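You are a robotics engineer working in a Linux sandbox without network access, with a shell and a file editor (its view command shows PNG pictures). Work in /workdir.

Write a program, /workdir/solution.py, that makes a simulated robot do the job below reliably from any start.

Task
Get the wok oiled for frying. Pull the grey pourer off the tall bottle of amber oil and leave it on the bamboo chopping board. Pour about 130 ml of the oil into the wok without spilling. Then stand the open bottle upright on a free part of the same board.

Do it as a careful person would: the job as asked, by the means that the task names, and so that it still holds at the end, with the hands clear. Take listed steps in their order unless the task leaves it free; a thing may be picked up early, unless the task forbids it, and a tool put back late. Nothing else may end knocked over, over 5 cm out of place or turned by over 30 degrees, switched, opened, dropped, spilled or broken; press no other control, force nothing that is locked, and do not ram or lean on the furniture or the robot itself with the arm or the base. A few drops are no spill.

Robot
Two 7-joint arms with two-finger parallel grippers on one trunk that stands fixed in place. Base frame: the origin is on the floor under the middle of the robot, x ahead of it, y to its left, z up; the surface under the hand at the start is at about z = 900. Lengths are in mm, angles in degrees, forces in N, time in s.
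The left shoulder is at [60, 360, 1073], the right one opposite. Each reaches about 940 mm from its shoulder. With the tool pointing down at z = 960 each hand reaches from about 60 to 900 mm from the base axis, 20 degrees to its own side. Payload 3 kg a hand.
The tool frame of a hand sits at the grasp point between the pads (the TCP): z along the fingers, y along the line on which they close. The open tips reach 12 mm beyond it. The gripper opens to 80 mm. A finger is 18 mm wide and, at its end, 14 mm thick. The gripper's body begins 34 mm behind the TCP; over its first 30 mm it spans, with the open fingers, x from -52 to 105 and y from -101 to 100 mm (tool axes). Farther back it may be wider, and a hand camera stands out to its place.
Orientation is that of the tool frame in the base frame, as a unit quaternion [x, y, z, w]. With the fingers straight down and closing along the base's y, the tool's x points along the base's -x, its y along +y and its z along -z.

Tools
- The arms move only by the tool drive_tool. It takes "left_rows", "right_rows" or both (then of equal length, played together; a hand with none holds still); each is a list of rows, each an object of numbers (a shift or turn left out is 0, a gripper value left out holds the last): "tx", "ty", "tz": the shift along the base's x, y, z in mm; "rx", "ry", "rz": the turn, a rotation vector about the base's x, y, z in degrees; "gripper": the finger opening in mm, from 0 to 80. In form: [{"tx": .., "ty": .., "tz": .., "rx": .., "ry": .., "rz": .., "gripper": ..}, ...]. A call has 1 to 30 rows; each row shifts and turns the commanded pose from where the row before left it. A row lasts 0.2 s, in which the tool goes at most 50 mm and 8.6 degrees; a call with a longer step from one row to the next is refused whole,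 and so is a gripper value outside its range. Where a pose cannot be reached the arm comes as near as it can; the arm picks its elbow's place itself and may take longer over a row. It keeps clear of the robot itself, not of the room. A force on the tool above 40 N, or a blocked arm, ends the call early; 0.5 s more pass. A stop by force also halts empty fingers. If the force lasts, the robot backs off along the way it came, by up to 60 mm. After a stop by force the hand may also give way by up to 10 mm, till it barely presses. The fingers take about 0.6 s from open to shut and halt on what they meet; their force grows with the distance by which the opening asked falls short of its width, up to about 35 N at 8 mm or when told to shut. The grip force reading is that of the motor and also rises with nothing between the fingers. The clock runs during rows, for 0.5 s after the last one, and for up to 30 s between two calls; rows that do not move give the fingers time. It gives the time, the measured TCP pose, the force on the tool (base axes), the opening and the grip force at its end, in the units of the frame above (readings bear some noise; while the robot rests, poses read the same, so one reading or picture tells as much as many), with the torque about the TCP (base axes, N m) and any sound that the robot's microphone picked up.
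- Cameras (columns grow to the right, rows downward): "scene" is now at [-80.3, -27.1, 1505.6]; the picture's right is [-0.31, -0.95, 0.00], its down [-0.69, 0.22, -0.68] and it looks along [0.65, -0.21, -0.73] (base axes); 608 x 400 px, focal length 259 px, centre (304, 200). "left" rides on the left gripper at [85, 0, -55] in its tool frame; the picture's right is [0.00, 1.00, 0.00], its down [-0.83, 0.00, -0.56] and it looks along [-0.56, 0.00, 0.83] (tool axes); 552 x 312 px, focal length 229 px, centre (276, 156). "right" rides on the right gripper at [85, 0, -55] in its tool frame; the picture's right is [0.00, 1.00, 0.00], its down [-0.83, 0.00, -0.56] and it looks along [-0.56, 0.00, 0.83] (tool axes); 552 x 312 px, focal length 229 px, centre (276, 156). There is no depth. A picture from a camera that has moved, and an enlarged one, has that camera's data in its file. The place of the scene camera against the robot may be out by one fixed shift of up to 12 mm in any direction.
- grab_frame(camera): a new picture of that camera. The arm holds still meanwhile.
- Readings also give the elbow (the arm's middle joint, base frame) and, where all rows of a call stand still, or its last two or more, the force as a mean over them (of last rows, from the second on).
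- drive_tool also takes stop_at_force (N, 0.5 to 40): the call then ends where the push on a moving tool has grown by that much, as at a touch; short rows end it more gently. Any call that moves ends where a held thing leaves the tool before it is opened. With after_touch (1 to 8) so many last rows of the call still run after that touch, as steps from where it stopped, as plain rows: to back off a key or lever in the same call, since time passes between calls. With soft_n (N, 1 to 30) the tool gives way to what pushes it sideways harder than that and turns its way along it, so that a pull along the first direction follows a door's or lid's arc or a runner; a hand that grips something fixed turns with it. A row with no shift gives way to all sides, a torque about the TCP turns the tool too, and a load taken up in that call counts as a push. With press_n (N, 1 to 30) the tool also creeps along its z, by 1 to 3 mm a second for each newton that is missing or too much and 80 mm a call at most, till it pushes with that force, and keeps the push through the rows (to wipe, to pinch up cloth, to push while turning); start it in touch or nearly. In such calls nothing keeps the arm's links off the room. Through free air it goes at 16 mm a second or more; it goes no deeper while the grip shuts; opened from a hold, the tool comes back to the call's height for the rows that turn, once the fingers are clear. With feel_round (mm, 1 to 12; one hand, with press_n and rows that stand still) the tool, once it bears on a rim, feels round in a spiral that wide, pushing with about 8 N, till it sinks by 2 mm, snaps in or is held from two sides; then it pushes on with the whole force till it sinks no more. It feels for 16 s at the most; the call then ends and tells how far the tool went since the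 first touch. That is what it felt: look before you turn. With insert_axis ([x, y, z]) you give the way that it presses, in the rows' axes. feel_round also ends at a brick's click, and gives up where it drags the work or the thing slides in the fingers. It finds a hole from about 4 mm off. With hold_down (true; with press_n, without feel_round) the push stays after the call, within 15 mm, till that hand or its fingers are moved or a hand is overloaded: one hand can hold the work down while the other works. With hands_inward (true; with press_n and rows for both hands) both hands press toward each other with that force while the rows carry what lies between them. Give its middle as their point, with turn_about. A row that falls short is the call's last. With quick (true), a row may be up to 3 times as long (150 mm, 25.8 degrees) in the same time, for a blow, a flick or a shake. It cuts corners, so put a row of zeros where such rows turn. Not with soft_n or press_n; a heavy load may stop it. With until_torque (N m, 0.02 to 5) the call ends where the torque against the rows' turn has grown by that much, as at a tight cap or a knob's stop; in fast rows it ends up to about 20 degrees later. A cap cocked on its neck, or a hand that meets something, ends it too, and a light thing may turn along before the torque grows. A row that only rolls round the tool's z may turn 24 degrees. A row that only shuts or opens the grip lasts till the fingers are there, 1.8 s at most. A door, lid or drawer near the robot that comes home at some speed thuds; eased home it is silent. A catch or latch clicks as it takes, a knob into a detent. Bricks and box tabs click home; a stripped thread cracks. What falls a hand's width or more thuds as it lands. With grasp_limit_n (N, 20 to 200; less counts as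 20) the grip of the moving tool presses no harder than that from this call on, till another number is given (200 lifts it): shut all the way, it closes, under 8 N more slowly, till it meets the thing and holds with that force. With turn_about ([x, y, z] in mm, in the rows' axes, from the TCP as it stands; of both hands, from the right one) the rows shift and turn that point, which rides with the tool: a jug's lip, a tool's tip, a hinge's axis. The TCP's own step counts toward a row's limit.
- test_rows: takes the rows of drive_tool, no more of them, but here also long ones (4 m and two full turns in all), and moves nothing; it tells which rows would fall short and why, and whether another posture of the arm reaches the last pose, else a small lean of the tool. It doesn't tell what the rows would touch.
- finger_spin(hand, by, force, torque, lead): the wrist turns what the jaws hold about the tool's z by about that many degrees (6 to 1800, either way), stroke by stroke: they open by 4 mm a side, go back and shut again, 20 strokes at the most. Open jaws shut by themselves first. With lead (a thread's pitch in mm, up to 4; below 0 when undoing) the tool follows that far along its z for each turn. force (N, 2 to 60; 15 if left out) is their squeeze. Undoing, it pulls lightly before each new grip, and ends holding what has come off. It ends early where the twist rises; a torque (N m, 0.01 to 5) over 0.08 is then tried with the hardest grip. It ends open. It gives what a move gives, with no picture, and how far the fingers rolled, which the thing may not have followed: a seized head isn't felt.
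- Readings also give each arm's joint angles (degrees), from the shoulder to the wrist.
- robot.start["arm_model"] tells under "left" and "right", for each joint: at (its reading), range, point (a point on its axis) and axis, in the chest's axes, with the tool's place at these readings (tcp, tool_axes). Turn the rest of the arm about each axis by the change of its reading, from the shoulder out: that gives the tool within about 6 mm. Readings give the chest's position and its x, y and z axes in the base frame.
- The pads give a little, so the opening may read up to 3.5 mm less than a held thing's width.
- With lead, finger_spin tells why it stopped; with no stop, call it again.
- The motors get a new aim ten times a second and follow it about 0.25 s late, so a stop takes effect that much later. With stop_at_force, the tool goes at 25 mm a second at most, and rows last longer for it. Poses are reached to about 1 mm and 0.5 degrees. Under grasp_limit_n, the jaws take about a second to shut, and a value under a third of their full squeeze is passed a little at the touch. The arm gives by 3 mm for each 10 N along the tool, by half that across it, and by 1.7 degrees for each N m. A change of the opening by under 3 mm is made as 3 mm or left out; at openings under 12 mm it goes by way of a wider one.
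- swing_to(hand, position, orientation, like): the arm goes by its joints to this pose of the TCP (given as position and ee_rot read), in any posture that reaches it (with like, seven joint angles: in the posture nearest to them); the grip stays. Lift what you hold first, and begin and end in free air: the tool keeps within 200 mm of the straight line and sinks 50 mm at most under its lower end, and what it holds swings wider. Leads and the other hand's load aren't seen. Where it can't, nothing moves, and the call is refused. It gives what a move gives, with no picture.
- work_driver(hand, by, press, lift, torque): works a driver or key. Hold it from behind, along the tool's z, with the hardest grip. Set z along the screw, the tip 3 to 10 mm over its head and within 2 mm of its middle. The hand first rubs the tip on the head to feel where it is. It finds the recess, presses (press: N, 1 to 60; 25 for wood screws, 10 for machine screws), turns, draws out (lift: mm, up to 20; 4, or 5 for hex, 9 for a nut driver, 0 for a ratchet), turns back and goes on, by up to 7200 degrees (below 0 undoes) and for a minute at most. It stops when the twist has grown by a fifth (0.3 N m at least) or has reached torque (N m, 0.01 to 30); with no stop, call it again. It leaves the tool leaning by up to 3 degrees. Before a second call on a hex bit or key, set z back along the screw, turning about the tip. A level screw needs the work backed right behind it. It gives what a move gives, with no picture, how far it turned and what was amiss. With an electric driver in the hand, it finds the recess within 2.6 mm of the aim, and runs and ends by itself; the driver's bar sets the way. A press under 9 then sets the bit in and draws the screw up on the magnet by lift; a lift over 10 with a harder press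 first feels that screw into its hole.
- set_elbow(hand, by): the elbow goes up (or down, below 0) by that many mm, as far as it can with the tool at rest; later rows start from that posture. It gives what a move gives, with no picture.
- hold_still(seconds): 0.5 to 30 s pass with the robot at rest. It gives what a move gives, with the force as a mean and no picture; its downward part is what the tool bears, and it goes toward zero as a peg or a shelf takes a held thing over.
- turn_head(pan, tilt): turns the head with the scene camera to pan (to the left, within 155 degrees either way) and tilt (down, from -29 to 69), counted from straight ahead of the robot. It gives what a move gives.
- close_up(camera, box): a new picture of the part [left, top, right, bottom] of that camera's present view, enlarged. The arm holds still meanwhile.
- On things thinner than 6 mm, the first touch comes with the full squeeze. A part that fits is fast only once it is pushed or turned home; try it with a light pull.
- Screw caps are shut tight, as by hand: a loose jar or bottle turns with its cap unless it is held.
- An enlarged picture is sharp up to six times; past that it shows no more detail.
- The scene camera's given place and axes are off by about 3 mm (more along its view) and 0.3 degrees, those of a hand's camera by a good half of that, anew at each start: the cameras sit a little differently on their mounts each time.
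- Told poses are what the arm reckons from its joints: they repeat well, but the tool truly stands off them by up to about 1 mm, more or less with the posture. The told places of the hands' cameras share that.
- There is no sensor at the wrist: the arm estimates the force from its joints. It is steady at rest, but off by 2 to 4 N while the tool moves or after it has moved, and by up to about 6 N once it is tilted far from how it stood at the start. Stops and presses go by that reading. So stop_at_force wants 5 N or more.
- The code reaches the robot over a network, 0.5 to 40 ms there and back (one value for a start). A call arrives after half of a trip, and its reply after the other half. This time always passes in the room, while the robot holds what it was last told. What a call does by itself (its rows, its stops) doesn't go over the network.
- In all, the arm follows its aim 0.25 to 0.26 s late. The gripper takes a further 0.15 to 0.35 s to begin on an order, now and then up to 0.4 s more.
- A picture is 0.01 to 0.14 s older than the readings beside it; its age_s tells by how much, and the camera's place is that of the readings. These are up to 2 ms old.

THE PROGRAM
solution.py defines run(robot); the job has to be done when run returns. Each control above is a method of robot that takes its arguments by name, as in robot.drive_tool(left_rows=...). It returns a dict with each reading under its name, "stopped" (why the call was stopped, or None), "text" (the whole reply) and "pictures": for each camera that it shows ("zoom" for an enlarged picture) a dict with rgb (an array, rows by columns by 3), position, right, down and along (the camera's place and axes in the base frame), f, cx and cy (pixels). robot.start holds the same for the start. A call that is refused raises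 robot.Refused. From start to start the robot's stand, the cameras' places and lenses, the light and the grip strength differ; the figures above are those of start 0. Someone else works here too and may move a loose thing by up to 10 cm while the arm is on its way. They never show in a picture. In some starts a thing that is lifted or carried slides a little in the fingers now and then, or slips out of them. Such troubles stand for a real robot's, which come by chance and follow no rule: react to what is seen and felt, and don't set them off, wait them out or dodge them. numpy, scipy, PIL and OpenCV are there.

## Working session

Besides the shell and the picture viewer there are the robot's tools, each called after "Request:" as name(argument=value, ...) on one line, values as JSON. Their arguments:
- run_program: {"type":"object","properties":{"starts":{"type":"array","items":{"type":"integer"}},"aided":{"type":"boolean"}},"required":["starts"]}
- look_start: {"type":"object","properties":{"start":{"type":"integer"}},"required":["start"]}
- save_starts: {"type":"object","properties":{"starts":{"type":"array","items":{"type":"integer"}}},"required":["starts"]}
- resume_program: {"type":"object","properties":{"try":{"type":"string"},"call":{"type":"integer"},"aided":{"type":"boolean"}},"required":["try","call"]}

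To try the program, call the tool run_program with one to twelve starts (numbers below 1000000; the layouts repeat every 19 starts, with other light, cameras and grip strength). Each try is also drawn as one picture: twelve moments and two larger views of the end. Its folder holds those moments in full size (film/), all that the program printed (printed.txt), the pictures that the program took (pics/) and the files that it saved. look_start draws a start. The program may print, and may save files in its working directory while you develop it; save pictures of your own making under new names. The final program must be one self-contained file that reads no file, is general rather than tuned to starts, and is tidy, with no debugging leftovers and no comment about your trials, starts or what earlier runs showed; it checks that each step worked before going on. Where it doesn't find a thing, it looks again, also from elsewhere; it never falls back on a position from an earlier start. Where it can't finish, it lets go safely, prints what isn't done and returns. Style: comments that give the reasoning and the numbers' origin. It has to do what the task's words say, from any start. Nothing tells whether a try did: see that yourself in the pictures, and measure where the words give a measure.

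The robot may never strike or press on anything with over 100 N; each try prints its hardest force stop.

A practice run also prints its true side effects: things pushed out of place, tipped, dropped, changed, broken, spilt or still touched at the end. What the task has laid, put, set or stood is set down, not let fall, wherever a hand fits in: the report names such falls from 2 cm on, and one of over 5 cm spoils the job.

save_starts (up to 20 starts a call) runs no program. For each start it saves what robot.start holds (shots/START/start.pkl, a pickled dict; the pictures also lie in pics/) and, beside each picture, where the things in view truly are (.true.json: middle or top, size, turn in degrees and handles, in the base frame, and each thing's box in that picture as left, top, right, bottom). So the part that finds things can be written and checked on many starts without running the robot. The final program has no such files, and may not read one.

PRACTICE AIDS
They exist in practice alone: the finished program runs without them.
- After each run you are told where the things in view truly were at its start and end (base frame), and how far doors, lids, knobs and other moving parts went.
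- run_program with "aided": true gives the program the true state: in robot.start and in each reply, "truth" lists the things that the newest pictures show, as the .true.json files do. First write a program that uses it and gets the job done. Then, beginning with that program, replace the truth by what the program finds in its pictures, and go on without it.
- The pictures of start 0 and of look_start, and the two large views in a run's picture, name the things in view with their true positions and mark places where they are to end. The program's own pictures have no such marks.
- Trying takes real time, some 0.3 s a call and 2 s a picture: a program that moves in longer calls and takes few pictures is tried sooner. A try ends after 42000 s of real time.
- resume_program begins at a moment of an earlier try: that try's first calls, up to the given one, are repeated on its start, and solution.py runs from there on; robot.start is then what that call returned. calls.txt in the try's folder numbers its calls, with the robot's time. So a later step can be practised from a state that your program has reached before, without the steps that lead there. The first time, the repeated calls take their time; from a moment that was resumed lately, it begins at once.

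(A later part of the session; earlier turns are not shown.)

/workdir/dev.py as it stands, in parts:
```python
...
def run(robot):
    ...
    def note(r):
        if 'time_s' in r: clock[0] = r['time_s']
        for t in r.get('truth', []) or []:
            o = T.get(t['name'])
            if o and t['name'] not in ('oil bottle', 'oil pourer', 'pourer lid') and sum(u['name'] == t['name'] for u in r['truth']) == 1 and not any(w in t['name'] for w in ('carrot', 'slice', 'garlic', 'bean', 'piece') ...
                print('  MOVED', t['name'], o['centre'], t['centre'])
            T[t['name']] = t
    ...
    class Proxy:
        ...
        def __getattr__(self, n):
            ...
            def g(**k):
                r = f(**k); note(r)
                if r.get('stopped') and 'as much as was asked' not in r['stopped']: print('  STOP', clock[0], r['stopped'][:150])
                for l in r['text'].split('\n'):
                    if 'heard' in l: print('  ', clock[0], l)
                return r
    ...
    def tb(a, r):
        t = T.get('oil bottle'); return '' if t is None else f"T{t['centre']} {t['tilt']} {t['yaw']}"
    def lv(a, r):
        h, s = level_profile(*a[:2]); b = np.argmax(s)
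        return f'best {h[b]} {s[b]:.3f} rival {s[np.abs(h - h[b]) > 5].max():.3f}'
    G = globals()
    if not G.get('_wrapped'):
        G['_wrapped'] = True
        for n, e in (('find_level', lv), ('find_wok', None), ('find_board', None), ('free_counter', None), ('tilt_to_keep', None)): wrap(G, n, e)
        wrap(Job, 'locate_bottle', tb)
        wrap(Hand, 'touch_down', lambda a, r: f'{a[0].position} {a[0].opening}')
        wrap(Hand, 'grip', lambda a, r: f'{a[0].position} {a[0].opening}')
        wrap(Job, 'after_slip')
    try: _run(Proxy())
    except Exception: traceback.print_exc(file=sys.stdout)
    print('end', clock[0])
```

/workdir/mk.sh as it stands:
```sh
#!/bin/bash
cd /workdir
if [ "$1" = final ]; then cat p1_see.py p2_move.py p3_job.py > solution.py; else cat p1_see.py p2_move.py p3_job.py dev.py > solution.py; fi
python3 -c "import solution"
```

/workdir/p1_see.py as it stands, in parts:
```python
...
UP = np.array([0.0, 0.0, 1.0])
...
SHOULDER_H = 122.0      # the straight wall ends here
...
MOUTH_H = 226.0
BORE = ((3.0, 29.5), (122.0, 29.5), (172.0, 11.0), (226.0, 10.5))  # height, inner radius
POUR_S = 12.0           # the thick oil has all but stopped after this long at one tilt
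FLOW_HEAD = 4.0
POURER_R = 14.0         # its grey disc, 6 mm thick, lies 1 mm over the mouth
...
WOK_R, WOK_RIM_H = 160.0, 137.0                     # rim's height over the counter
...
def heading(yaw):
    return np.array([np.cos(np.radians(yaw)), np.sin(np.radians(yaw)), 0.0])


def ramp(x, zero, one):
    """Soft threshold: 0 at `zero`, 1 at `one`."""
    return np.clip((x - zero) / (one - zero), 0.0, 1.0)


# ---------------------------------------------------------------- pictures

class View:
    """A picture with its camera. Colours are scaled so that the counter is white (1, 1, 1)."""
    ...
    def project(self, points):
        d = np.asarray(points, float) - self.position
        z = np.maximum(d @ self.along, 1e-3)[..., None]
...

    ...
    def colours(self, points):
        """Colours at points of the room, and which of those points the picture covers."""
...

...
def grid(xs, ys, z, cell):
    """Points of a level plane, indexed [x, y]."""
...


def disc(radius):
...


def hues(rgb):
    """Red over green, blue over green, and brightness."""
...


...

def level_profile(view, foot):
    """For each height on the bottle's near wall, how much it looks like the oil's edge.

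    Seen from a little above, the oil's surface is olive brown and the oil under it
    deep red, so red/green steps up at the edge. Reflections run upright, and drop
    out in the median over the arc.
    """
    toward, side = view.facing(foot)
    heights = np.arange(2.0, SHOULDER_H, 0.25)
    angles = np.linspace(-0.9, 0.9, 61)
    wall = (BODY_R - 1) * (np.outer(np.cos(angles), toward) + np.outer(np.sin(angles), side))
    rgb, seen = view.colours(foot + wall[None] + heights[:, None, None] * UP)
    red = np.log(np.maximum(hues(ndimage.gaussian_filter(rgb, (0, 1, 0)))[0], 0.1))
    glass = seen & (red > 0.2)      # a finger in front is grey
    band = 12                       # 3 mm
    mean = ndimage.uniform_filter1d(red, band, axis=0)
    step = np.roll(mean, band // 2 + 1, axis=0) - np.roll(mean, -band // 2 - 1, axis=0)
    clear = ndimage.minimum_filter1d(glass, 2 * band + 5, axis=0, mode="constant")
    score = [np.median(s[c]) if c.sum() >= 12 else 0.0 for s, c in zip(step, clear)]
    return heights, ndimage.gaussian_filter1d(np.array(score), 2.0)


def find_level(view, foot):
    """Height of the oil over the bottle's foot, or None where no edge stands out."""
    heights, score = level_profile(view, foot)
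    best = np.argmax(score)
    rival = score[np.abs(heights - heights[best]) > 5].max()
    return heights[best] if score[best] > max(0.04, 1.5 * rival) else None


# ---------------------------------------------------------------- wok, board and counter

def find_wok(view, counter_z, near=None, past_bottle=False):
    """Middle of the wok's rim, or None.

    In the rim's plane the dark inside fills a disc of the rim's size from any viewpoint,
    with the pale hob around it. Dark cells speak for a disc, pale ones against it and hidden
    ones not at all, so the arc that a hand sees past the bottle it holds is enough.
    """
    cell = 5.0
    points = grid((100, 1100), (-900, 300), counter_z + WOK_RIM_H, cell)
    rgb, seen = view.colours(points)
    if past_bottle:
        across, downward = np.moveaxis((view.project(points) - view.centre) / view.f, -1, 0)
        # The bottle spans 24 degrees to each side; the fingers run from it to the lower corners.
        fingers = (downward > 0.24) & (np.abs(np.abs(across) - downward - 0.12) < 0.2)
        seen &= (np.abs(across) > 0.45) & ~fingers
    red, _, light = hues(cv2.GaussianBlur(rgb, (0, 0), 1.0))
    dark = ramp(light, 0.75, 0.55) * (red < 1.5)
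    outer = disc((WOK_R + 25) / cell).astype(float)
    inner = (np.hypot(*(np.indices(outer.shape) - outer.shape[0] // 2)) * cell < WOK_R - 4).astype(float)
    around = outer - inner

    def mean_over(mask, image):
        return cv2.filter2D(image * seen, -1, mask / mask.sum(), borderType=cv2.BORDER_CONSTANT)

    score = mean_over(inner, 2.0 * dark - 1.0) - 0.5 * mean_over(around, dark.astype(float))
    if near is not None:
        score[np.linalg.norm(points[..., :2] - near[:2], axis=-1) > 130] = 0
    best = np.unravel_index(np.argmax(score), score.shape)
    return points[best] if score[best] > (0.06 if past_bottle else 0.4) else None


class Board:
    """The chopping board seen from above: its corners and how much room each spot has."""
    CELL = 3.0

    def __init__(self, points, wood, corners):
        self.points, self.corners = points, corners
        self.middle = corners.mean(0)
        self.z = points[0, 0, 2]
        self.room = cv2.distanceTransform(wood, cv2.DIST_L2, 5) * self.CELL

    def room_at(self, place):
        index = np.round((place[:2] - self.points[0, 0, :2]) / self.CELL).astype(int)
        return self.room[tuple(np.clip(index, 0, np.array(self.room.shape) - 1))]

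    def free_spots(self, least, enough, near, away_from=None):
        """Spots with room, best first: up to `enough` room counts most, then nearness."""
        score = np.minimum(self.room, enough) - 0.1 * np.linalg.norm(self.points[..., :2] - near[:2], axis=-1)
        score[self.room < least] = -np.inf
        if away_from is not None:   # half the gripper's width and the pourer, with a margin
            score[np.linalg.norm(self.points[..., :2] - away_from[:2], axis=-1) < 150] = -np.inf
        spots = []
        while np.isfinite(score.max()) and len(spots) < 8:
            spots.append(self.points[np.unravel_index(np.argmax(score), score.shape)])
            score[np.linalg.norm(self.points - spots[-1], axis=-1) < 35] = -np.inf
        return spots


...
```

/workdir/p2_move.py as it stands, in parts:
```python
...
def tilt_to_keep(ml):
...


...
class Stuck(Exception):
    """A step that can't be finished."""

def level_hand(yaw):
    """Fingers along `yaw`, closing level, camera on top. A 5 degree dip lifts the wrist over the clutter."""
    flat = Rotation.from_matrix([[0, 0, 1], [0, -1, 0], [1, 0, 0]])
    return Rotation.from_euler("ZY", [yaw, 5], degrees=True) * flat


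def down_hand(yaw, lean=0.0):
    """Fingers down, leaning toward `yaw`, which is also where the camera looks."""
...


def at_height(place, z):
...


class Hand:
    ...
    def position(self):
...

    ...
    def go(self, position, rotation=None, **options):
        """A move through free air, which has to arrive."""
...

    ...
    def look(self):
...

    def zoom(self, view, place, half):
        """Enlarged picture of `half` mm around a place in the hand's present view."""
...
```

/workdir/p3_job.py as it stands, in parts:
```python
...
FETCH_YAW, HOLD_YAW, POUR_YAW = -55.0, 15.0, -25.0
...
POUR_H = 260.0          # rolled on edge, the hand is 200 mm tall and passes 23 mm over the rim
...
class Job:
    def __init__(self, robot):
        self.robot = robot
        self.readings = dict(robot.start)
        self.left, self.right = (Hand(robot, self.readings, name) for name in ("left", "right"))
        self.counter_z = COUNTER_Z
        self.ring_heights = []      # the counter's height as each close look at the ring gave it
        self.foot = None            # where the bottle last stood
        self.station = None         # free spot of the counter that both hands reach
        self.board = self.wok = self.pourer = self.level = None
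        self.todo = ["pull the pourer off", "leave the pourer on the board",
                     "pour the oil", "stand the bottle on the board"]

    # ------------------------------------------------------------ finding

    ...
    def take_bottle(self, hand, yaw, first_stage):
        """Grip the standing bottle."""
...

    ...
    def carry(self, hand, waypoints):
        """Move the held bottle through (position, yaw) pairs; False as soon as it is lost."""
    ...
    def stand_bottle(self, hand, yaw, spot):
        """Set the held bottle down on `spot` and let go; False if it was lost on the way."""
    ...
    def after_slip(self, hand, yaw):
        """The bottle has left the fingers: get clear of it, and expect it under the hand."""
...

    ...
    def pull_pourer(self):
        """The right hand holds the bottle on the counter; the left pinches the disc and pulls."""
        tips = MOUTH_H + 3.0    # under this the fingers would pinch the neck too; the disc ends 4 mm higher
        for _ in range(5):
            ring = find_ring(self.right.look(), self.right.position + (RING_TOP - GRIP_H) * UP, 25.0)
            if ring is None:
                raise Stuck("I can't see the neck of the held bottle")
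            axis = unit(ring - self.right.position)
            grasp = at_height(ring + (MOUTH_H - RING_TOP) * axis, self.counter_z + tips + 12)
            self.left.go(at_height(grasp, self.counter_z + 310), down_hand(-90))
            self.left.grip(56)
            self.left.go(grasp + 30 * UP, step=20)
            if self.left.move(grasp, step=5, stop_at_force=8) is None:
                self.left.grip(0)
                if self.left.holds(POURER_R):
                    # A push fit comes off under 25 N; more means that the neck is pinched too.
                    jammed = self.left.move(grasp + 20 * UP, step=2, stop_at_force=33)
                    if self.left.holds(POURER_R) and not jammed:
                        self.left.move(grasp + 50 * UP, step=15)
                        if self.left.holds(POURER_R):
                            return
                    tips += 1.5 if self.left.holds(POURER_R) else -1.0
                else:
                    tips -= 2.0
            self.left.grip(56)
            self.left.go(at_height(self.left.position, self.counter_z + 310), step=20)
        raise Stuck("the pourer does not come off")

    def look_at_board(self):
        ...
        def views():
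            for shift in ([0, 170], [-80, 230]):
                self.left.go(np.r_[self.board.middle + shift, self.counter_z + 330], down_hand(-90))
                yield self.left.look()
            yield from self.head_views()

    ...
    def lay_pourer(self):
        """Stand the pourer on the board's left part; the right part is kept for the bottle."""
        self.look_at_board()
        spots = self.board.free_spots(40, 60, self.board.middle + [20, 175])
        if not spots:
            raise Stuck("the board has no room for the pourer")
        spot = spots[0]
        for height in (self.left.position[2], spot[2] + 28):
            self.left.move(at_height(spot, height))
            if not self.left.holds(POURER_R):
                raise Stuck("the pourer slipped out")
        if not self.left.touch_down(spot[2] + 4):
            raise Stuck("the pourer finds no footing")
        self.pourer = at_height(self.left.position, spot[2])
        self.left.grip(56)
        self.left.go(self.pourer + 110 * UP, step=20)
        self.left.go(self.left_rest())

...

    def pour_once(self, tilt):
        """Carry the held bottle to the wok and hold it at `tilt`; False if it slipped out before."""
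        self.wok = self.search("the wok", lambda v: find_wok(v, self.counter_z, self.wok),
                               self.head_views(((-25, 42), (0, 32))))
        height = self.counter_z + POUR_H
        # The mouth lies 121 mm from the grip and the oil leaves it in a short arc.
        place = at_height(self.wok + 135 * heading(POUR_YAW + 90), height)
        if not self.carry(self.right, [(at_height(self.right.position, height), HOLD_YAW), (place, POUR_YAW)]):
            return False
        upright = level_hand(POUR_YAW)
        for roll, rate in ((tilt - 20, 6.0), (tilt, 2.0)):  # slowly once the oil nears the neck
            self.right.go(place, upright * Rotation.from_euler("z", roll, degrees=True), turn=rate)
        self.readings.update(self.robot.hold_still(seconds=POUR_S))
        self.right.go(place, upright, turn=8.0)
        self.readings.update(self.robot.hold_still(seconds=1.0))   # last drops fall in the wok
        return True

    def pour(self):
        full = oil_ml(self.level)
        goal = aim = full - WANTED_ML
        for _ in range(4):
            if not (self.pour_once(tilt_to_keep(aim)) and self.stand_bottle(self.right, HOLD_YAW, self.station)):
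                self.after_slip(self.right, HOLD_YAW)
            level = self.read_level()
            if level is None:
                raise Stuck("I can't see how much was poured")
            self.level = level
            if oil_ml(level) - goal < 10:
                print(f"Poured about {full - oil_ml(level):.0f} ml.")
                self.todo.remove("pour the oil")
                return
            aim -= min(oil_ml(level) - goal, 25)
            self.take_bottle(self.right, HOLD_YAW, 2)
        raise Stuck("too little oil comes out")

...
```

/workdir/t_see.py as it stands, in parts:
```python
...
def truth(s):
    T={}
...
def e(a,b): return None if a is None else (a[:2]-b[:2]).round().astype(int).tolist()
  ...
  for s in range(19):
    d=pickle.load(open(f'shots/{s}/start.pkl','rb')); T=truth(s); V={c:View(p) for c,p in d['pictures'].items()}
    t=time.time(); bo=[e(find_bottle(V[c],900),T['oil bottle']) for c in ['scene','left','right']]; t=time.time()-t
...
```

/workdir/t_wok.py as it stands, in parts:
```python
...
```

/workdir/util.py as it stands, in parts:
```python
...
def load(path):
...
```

View /workdir/pics/a.png

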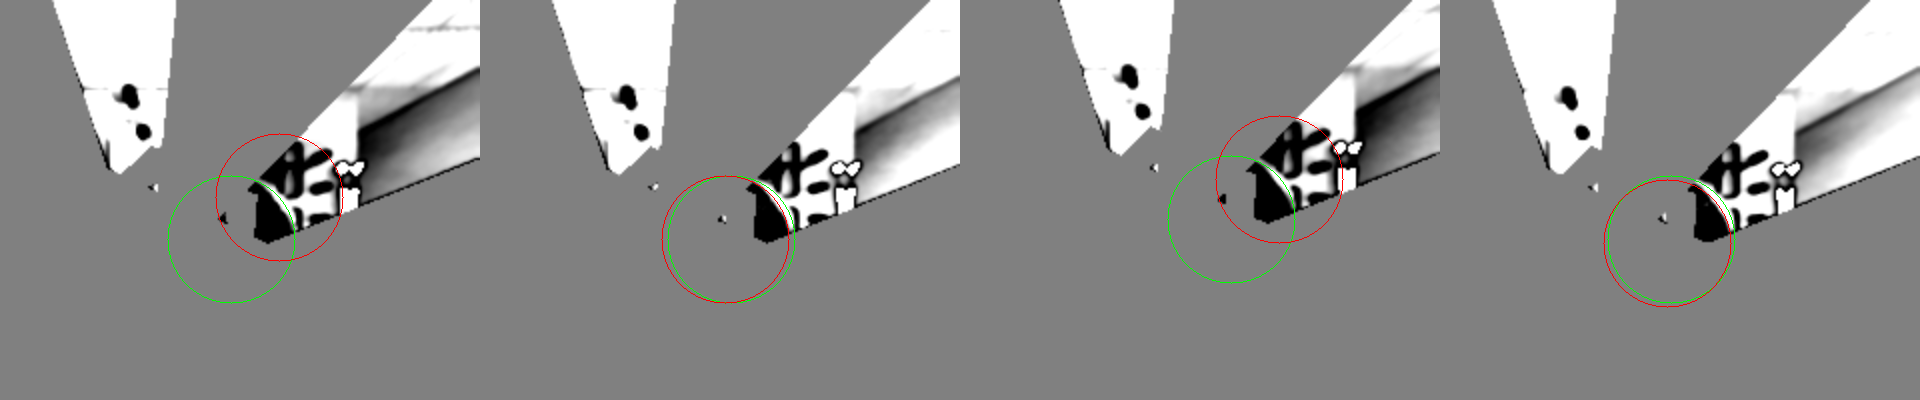

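```bash
cd /workdir; sed -i 's/score = mean_over(inner, 2.0 \* dark - 1.0) - 0.5 \* mean_over(around, dark.astype(float))/score = mean_over(inner, 4.0 * dark - 3.0) - 0.3 * mean_over(around, dark.astype(float))/; s/dark = ramp(light, 0.75, 0.55) \* (red < 1.5)/dark = ramp(light, 0.8, 0.65) * (red < 1.5)/' p1_see.py; python3 t_wok.py | sed 's/np.float64//g'
```

```text
0 [([-12, 3], (0.63)), ([-7, -2], (0.65)), ([123, 73], (0.52))]
1 [([-12, 3], (0.76)), ([-12, -2], (0.77)), ([178, 98], (0.38))]
2 [([-2, -12], (0.69)), ([-7, 3], (0.72)), ([143, 128], (0.54))]
3 [([-7, -7], (0.72)), ([-7, 3], (0.78)), ([168, 93], (0.2))]
4 [([-7, -12], (0.66)), ([-7, -2], (0.46)), ([253, 63], (0.69))]
5 [([-2, -12], (0.75)), ([-7, -2], (0.79)), ([148, 78], (0.49))]
6 [([-2, -12], (0.66)), ([-17, 3], (0.64)), ([103, 133], (0.58))]
7 [([-12, 3], (0.72)), ([-12, 3], (0.71)), ([268, 153], (0.17))]
8 [([-7, -7], (0.67)), ([-7, -2], (0.76)), ([128, 143], (0.56))]
9 [([-17, -7], (0.71)), ([-12, -2], (0.66)), ([153, 78], (0.51))]
10 [([-17, -12], (0.64)), ([-12, -2], (0.62)), ([168, 93], (0.53))]
11 [([-22, -2], (0.73)), ([-12, 3], (0.72)), ([138, 93], (0.39))]
12 [([-2, -2], (0.76)), ([-7, -2], (0.5)), ([188, 78], (0.4))]
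13 [([-7, -2], (0.69)), ([-7, -2], (0.79)), ([93, 118], (0.62))]
14 [([-22, 3], (0.76)), ([-2, -7], (0.48)), ([273, 158], (0.28))]
15 [([-7, 3], (0.75)), ([-17, -2], (0.78)), ([178, 143], (0.57))]
16 [([-17, 3], (0.69)), ([-7, 3], (0.77)), ([258, 33], (0.63))]
17 [([3, -17], (0.74)), ([-7, -2], (0.72)), ([188, 78], (0.67))]
18 [([-7, 3], (0.73)), ([113, -77], (0.55)), ([163, 73], (0.56))]
1 [123, -37] 0.12
3 [3, 18] 0.08
4 [98, -117] 0.16
5 [-12, 8] 0.08
```

```bash
cd /workdir; python3 - <<'E'
s=open('p1_see.py').read()
a=s.index('def find_wok'); b=s.index('class Board')
s=s[:a]+'''WOK_CELL = 5.0


def rim_plane(counter_z):
    """In this plane the wok's inside fills a disc of the rim's size from any viewpoint."""
    return grid((100, 1100), (-900, 300), counter_z + WOK_RIM_H, WOK_CELL)


def disc_sum(cells, radius):
    return cv2.filter2D(cells.astype(float), -1, disc(radius / WOK_CELL).astype(float),
                        borderType=cv2.BORDER_CONSTANT)


def find_wok(view, counter_z):
    """Middle of the wok's rim from a clear view: a dark disc with the pale hob around it. Or None."""
    points = rim_plane(counter_z)
    rgb, seen = view.colours(points)
    red, _, light = hues(cv2.GaussianBlur(rgb, (0, 0), 1.0))
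    dark = ramp(light, 0.75, 0.55) * (red < 1.5) * seen
    inner, outer = WOK_R - 8, WOK_R + 25
    inside = disc_sum(dark, inner)
    score = inside / inner ** 2 - (disc_sum(dark, outer) - inside) / (outer ** 2 - inner ** 2)
    score *= WOK_CELL ** 2 / np.pi
    best = np.unravel_index(np.argmax(score), score.shape)
    return points[best] if score[best] > 0.35 else None


def find_wok_past_bottle(view, near):
    """Middle of the wok's rim from the hand that holds the bottle, or None.

    This close, the honeycomb inside tells the wok from grates and shadows. Honeycomb cells
    speak for a disc, plain ones against it, and those behind bottle and fingers not at all.
    """
    points = rim_plane(near[2] - WOK_RIM_H)
    pixels = view.project(points)
    across, downward = np.moveaxis((pixels - view.centre) / view.f, -1, 0)
    # The bottle spans 24 degrees to each side; the fingers run from it to the lower corners.
    fingers = (downward > 0.24) & (np.abs(across) - downward < 0.32)
    seen = view.inside(pixels, 5) & (np.abs(across) > 0.47) & ~fingers
    shade = np.log(cv2.GaussianBlur(view.rgb.mean(-1), (0, 0), 0.8) + 0.05)
    grain = ndimage.median_filter(np.abs(shade - cv2.GaussianBlur(shade, (0, 0), 2.5)), 13)
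    honeycomb = ramp(ndimage.map_coordinates(grain, [pixels[..., 1], pixels[..., 0]], order=1), 0.02, 0.04)
    score = disc_sum((3.0 * honeycomb - 2.0) * seen, WOK_R - 4) * WOK_CELL ** 2 / (np.pi * WOK_R ** 2)
    score[np.linalg.norm(points - near, axis=-1) > 130] = 0
    if score.max() < 0.04:
        return None
    # A short arc leaves the disc free to slide along it: of the equally good ones, take the nearest.
    fits = points[score > 0.93 * score.max()]
    return fits[np.argmin(np.linalg.norm(fits - near, axis=1))]


'''+s[b:]
open('p1_see.py','w').write(s)
E
cat > t_wok.py <<'E'
from p1_see import *
from t_see import truth,e
from util import load
import pickle
src=open('p1_see.py').read().replace("    if score.max() < 0.04:","    DBG[:]=[grain,honeycomb,seen,round(score.max(),3)]\n    if score.max() < 0.04:")
G={'DBG':[]}; exec(src,G); fw=G['find_wok_past_bottle']; D=G['DBG']
o=[]
for s in range(19):
    d=pickle.load(open(f'shots/{s}/start.pkl','rb')); T=truth(s)
    o.append([e(find_wok(View(d['pictures'][c]),900),T['wok']+[62,43,0]) for c in ('scene','right')])
print(o)
B={1:(790,50),3:(790,0),4:(840,-50),5:(790,50)}
ims=[];gs=[]
for s in B:
    w=np.array([B[s][0]-288,B[s][1]-328,1037.])
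    v=View(load(f'runs/007_start{s}/pics/064_right'))
    print(s,[e(fw(v,w+o),w) for o in ([0,0,0],[70,-70,0],[-70,70,0],[70,70,0],[-70,-70,0])],D[3])
    r=fw(v,w)
    im=(np.where(D[2],255*(1-D[1]),128)).astype(np.uint8); im=cv2.cvtColor(cv2.resize(im,None,fx=2,fy=2),cv2.COLOR_GRAY2BGR)
    for p,c in ((w,(0,255,0)),(r,(0,0,255))):
        if p is not None: cv2.circle(im,(int((p[1]+900)/2.5),int((p[0]-100)/2.5)),64,c)
    ims.append(im[::-1,::-1]); gs.append(cv2.cvtColor(cv2.resize(np.clip(D[0]*2550,0,255).astype(np.uint8),(480,270)),cv2.COLOR_GRAY2BGR))
cv2.imwrite('pics/a.png',np.vstack([np.hstack(ims),np.hstack(gs)]))
E
python3 t_wok.py
```

```text
[[[-2, 8], [-2, 3]], [[-2, 8], [-7, 3]], [[3, -2], [-12, 8]], [[3, -2], [-12, 13]], [[-2, -7], [-2, -2]], [[8, -7], [-7, 3]], [[3, -2], [-22, 18]], [[-2, 13], [-17, 13]], [[-2, -2], [-12, 3]], [[-7, -2], [-17, 8]], [[-2, -2], [-7, -2]], [[-12, 3], [-17, 13]], [[3, 3], [-2, 3]], [[3, 3], [-7, 3]], [[-12, 8], [58, 13]], [[3, 8], [-17, 13]], [[-7, 8], [-7, 8]], [[8, -2], [-7, 3]], [[3, 8], [3, 3]]]
1 [[93, -37], [78, -167], [13, -17], [103, -32], [-2, -47]] 0.18
3 [[93, -37], [78, -157], [13, -17], [98, -27], [3, -42]] 0.171
4 [[88, -37], [73, -162], [13, -17], [103, -27], [3, -42]] 0.18
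5 [[93, -37], [73, -157], [13, -17], [98, -27], [-2, -42]] 0.165
```

View /workdir/pics/a.png

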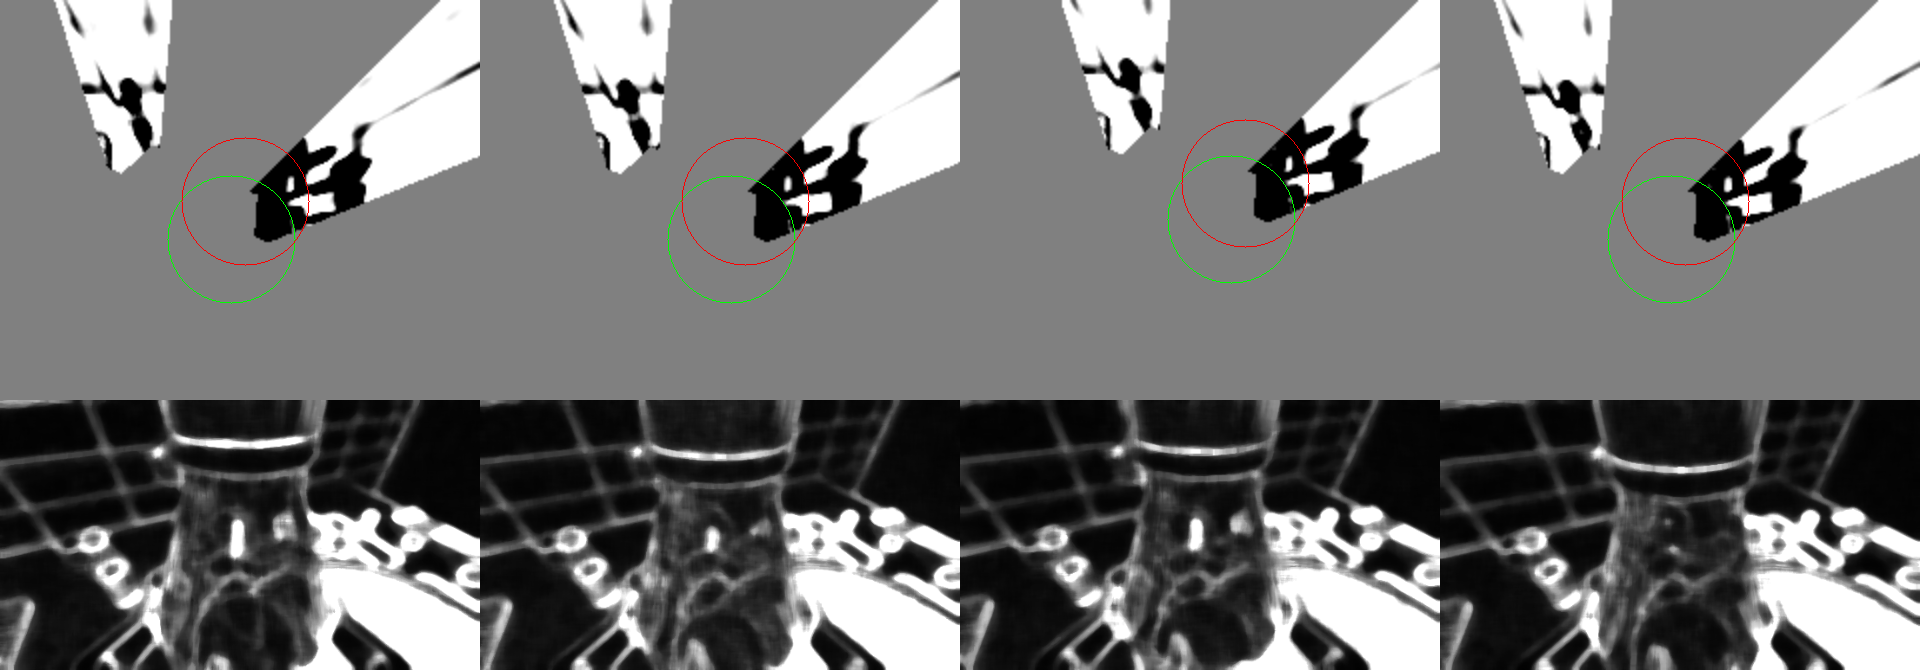

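```bash
cd /workdir; python3 - <<'E'
s=open('p1_see.py').read()
a=s.index('    shade = np.log(cv2'); b=s.index('    score = disc_sum((3.0')
s=s[:a]+'''    shade = np.log(view.rgb.mean(-1) + 0.05)
    dxx, dyy, dxy = (ndimage.gaussian_filter(shade, 1.3, order=o) for o in ((0, 2), (2, 0), (1, 1)))
    pits = (dxx + dyy) / 2 - np.hypot((dxx - dyy) / 2, dxy) > 0.008     # darker than around in all directions
    grain = ndimage.gaussian_filter(pits.astype(float), 4.0)
    honeycomb = ramp(ndimage.map_coordinates(grain, [pixels[..., 1], pixels[..., 0]], order=1), 0.05, 0.12)
'''+s[b:]
open('p1_see.py','w').write(s)
E
sed -i 's/D\[0\]\*2550/D[0]*850/' t_wok.py; python3 t_wok.py | tail -4
```

```text
1 [[-2, -2], [13, 8], [-7, 3], [18, 13], [-12, -2]] 0.11
3 [[-7, 3], [13, 13], [-7, 8], [18, 18], [-12, 3]] 0.104
4 [[-2, 3], [8, 8], [-7, 8], [13, 18], [-12, 3]] 0.11
5 [[-2, 8], [8, 13], [-12, 8], [13, 23], [-12, 3]] 0.098
```

View /workdir/pics/a.png

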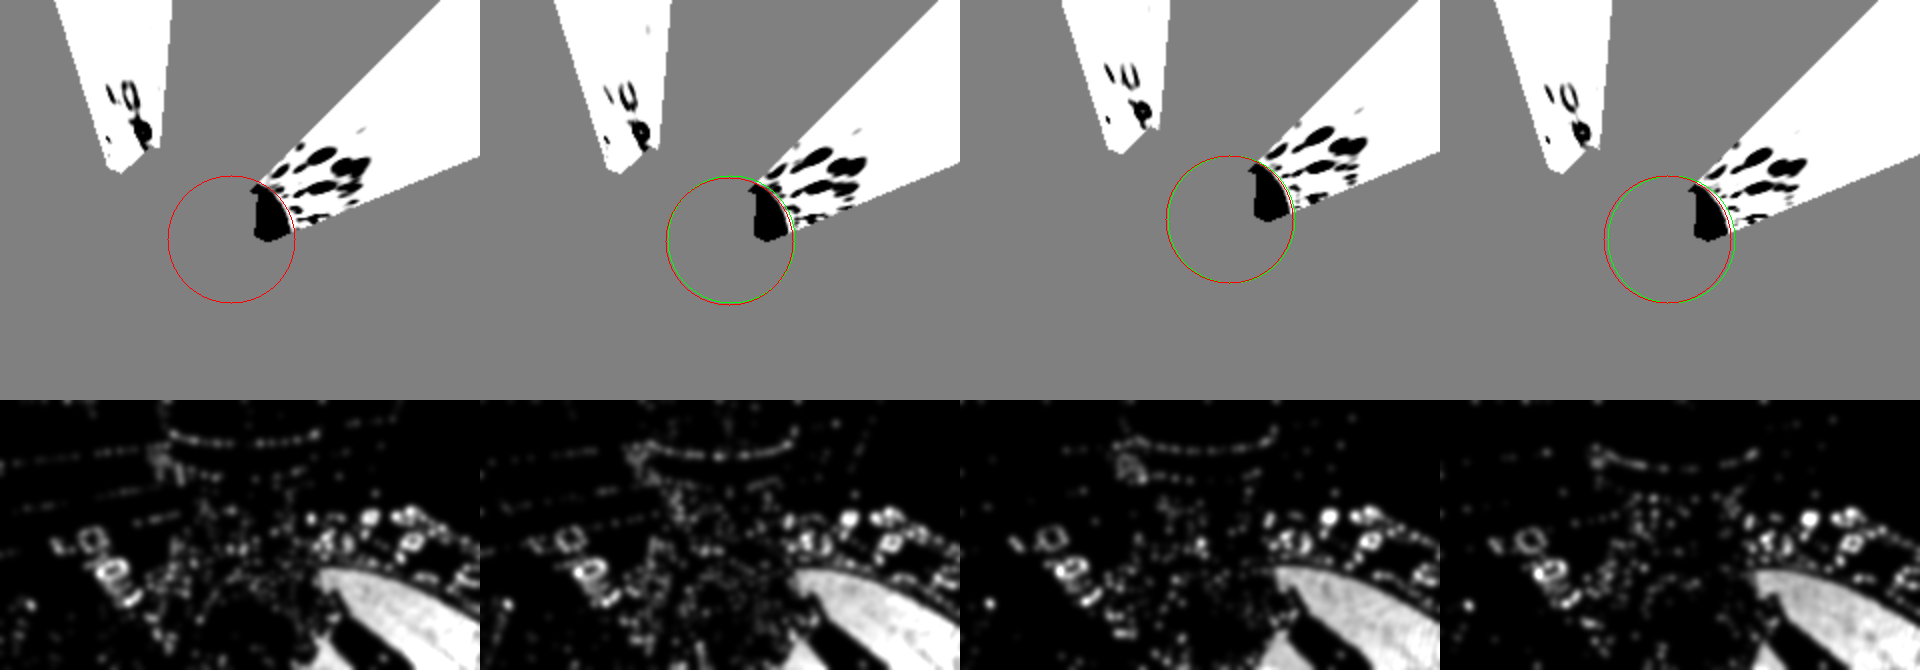

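```bash
cd /workdir; python3 - <<'E'
s=open('p1_see.py').read()
s=s.replace("order=1), 0.05, 0.12)","order=1), 0.08, 0.15)")
a=s.index('def find_level'); b=s.index('# ---------------------------------------------------------------- wok')
s=s[:a]+'''def agreed_level(profiles):
    """Height of the oil over the bottle's foot, or None where no edge stands out.

    Edges of things behind the glass shift with the viewpoint; the oil's shows in two views alike.
    """
    if len(profiles) < 2:
        return None
    near = ndimage.maximum_filter1d(profiles, 9, axis=1)        # views may differ by 2 mm
    score = ndimage.gaussian_filter1d(np.sort(near, axis=0)[-2], 4.0)
    best = np.argmax(score)
    rival = score[np.abs(LEVELS - LEVELS[best]) > 6].max()
    return LEVELS[best] if score[best] > max(0.05, 1.5 * rival) else None


'''+s[b:]
s=s.replace('''def level_profile(view, foot):
    """For each height on''','''LEVELS = np.arange(2.0, SHOULDER_H, 0.25)


def level_profile(view, foot):
    """For each of LEVELS on''')
s=s.replace("    heights = np.arange(2.0, SHOULDER_H, 0.25)\n","").replace("wall[None] + heights[:, None, None]","wall[None] + LEVELS[:, None, None]")
s=s.replace("return heights, ndimage.gaussian_filter1d(np.array(score), 2.0)","return ndimage.gaussian_filter1d(np.array(score), 2.0)")
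s=s.replace("POUR_S = 12.0 ","POUR_S = 20.0 ").replace("FLOW_HEAD = 4.0","FLOW_HEAD = 4.3")
open('p1_see.py','w').write(s)

s=open('p3_job.py').read()
s=s.replace('''        level = None
        for shift, height in ((0, 170), (-50, 140), (50, 200)):
            self.left.go(self.foot + [shift, 200, height], down_hand(-90, 30))
            level = find_level(self.left.zoom(self.left.look(), self.foot + 62 * UP, 72), self.foot)
''','''        profiles = []
        # From 30 degrees above or more, plain counter lies behind the glass instead of the hob.
        for offset in ([30, 200, 250], [0, 170, 195], [-30, 200, 215], [50, 200, 170]):
            self.left.go(self.foot + offset, down_hand(-90, 30))
            profiles.append(level_profile(self.left.zoom(self.left.look(), self.foot + 62 * UP, 72), self.foot))
            level = agreed_level(profiles)
''')
s=s.replace('''            for shift in ([0, 170], [-80, 230]):
                self.left.go(np.r_[self.board.middle + shift, self.counter_z + 330], down_hand(-90))''','''            for shift in ([-100, 170], [-180, 230]):
                self.left.go(np.r_[self.board.middle + shift, self.counter_z + 310], down_hand(-90))''')
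s=s.replace("self.board.middle + [20, 175]","self.board.middle + [0, 170]")
s=s.replace("for height in (self.left.position[2], spot[2] + 28):","for height in (spot[2] + 150, spot[2] + 28):")
s=s.replace("tips = MOUTH_H + 3.0 ","tips = MOUTH_H + 2.5 ")
a=s.index('    def pour_once'); b=s.index('    def pour(self)')
s=s[:a]+'''    def bring_to_wok(self):
        """Carry the held bottle to the wok's left side; False if it slipped out."""
        height = self.counter_z + POUR_H
        if not self.carry(self.right, [(at_height(self.right.position, height), HOLD_YAW)]):
            return False
        back = 0.0
        for _ in range(5):
            # The mouth lies 121 mm from the grip and the oil leaves it in a short arc.
            place = at_height(self.wok + 135 * heading(POUR_YAW + 90), height)
            if not self.carry(self.right, [(place - back * heading(POUR_YAW), POUR_YAW)]):
                return False
            wok = find_wok_past_bottle(self.right.look(), self.wok)
            if wok is None:
                back += 40.0
            elif back or np.linalg.norm(wok - self.wok) > 25:
                self.wok, back = wok, 0.0
            else:
                return True
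        raise Stuck("I can't see the wok beside the bottle")

    def tip_bottle(self, tilt):
        """Roll the wrist till the bottle is `tilt` from upright, wait for the oil, and roll back."""
        place, upright = self.right.position, level_hand(POUR_YAW)
        dip = np.radians(DIP)       # the roll axis is not quite level
        roll = np.degrees(np.arccos((np.cos(np.radians(tilt)) - np.sin(dip) ** 2) / np.cos(dip) ** 2))
        for angle, rate in ((roll - 20, 6.0), (roll - 2, 2.0), (roll, 1.0)):    # slowly as the oil nears the neck
            self.right.go(place, upright * Rotation.from_euler("z", angle, degrees=True), turn=rate)
        self.readings.update(self.robot.hold_still(seconds=POUR_S))
        self.right.go(place, upright, turn=8.0)

'''+s[b:]
s=s.replace('''            if not (self.pour_once(tilt_to_keep(aim)) and self.stand_bottle(self.right, HOLD_YAW, self.station)):
                self.after_slip(self.right, HOLD_YAW)
            level''','''            tilt = tilt_to_keep(aim)
            for _ in range(4):
                if self.bring_to_wok():
                    break
                self.after_slip(self.right, HOLD_YAW)
                self.take_bottle(self.right, HOLD_YAW, 1)
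            else:
                raise Stuck("the bottle keeps slipping")
            self.tip_bottle(tilt)
            if not self.stand_bottle(self.right, HOLD_YAW, self.station):
                self.after_slip(self.right, HOLD_YAW)
            level''')
open('p3_job.py','w').write(s)
s=open('p2_move.py').read()
s=s.replace('''def level_hand(yaw):
    """Fingers along `yaw`, closing level, camera on top. A 5 degree dip lifts the wrist over the clutter."""''','''DIP = 5.0   # a level hand points this far down, which lifts its wrist over the clutter


def level_hand(yaw):
    """Fingers along `yaw`, closing level, camera on top."""''').replace('[yaw, 5]','[yaw, DIP]')
open('p2_move.py','w').write(s)
s=open('dev.py').read()
s=s.replace('''        h, s = level_profile(*a[:2]); b = np.argmax(s)
        return f'best {h[b]} {s[b]:.3f} rival {s[np.abs(h - h[b]) > 5].max():.3f}\'''','''        h, s = LEVELS, a[0][-1]; b = np.argmax(s); k = np.argmax(s * (np.abs(h - h[b]) > 5))
        return f'best {h[b]} {s[b]:.3f} rival {h[k]} {s[k]:.3f}\'''')
s=s.replace("('find_level', lv),","('agreed_level', lv), ('find_wok_past_bottle', None),")
s=s.replace("                r = f(**k); note(r)\n","""                r = f(**k); note(r)
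                if n == 'hold_still' and k['seconds'] > 5: print('  TILT', round(np.degrees(np.arccos(Rotation.from_quat(r['right_ee_rot']).apply([np.cos(np.radians(5)), 0, -np.sin(np.radians(5))])[2])), 2))
""")
open('dev.py','w').write(s)
E
./mk.sh
```

```text
(no output)
```

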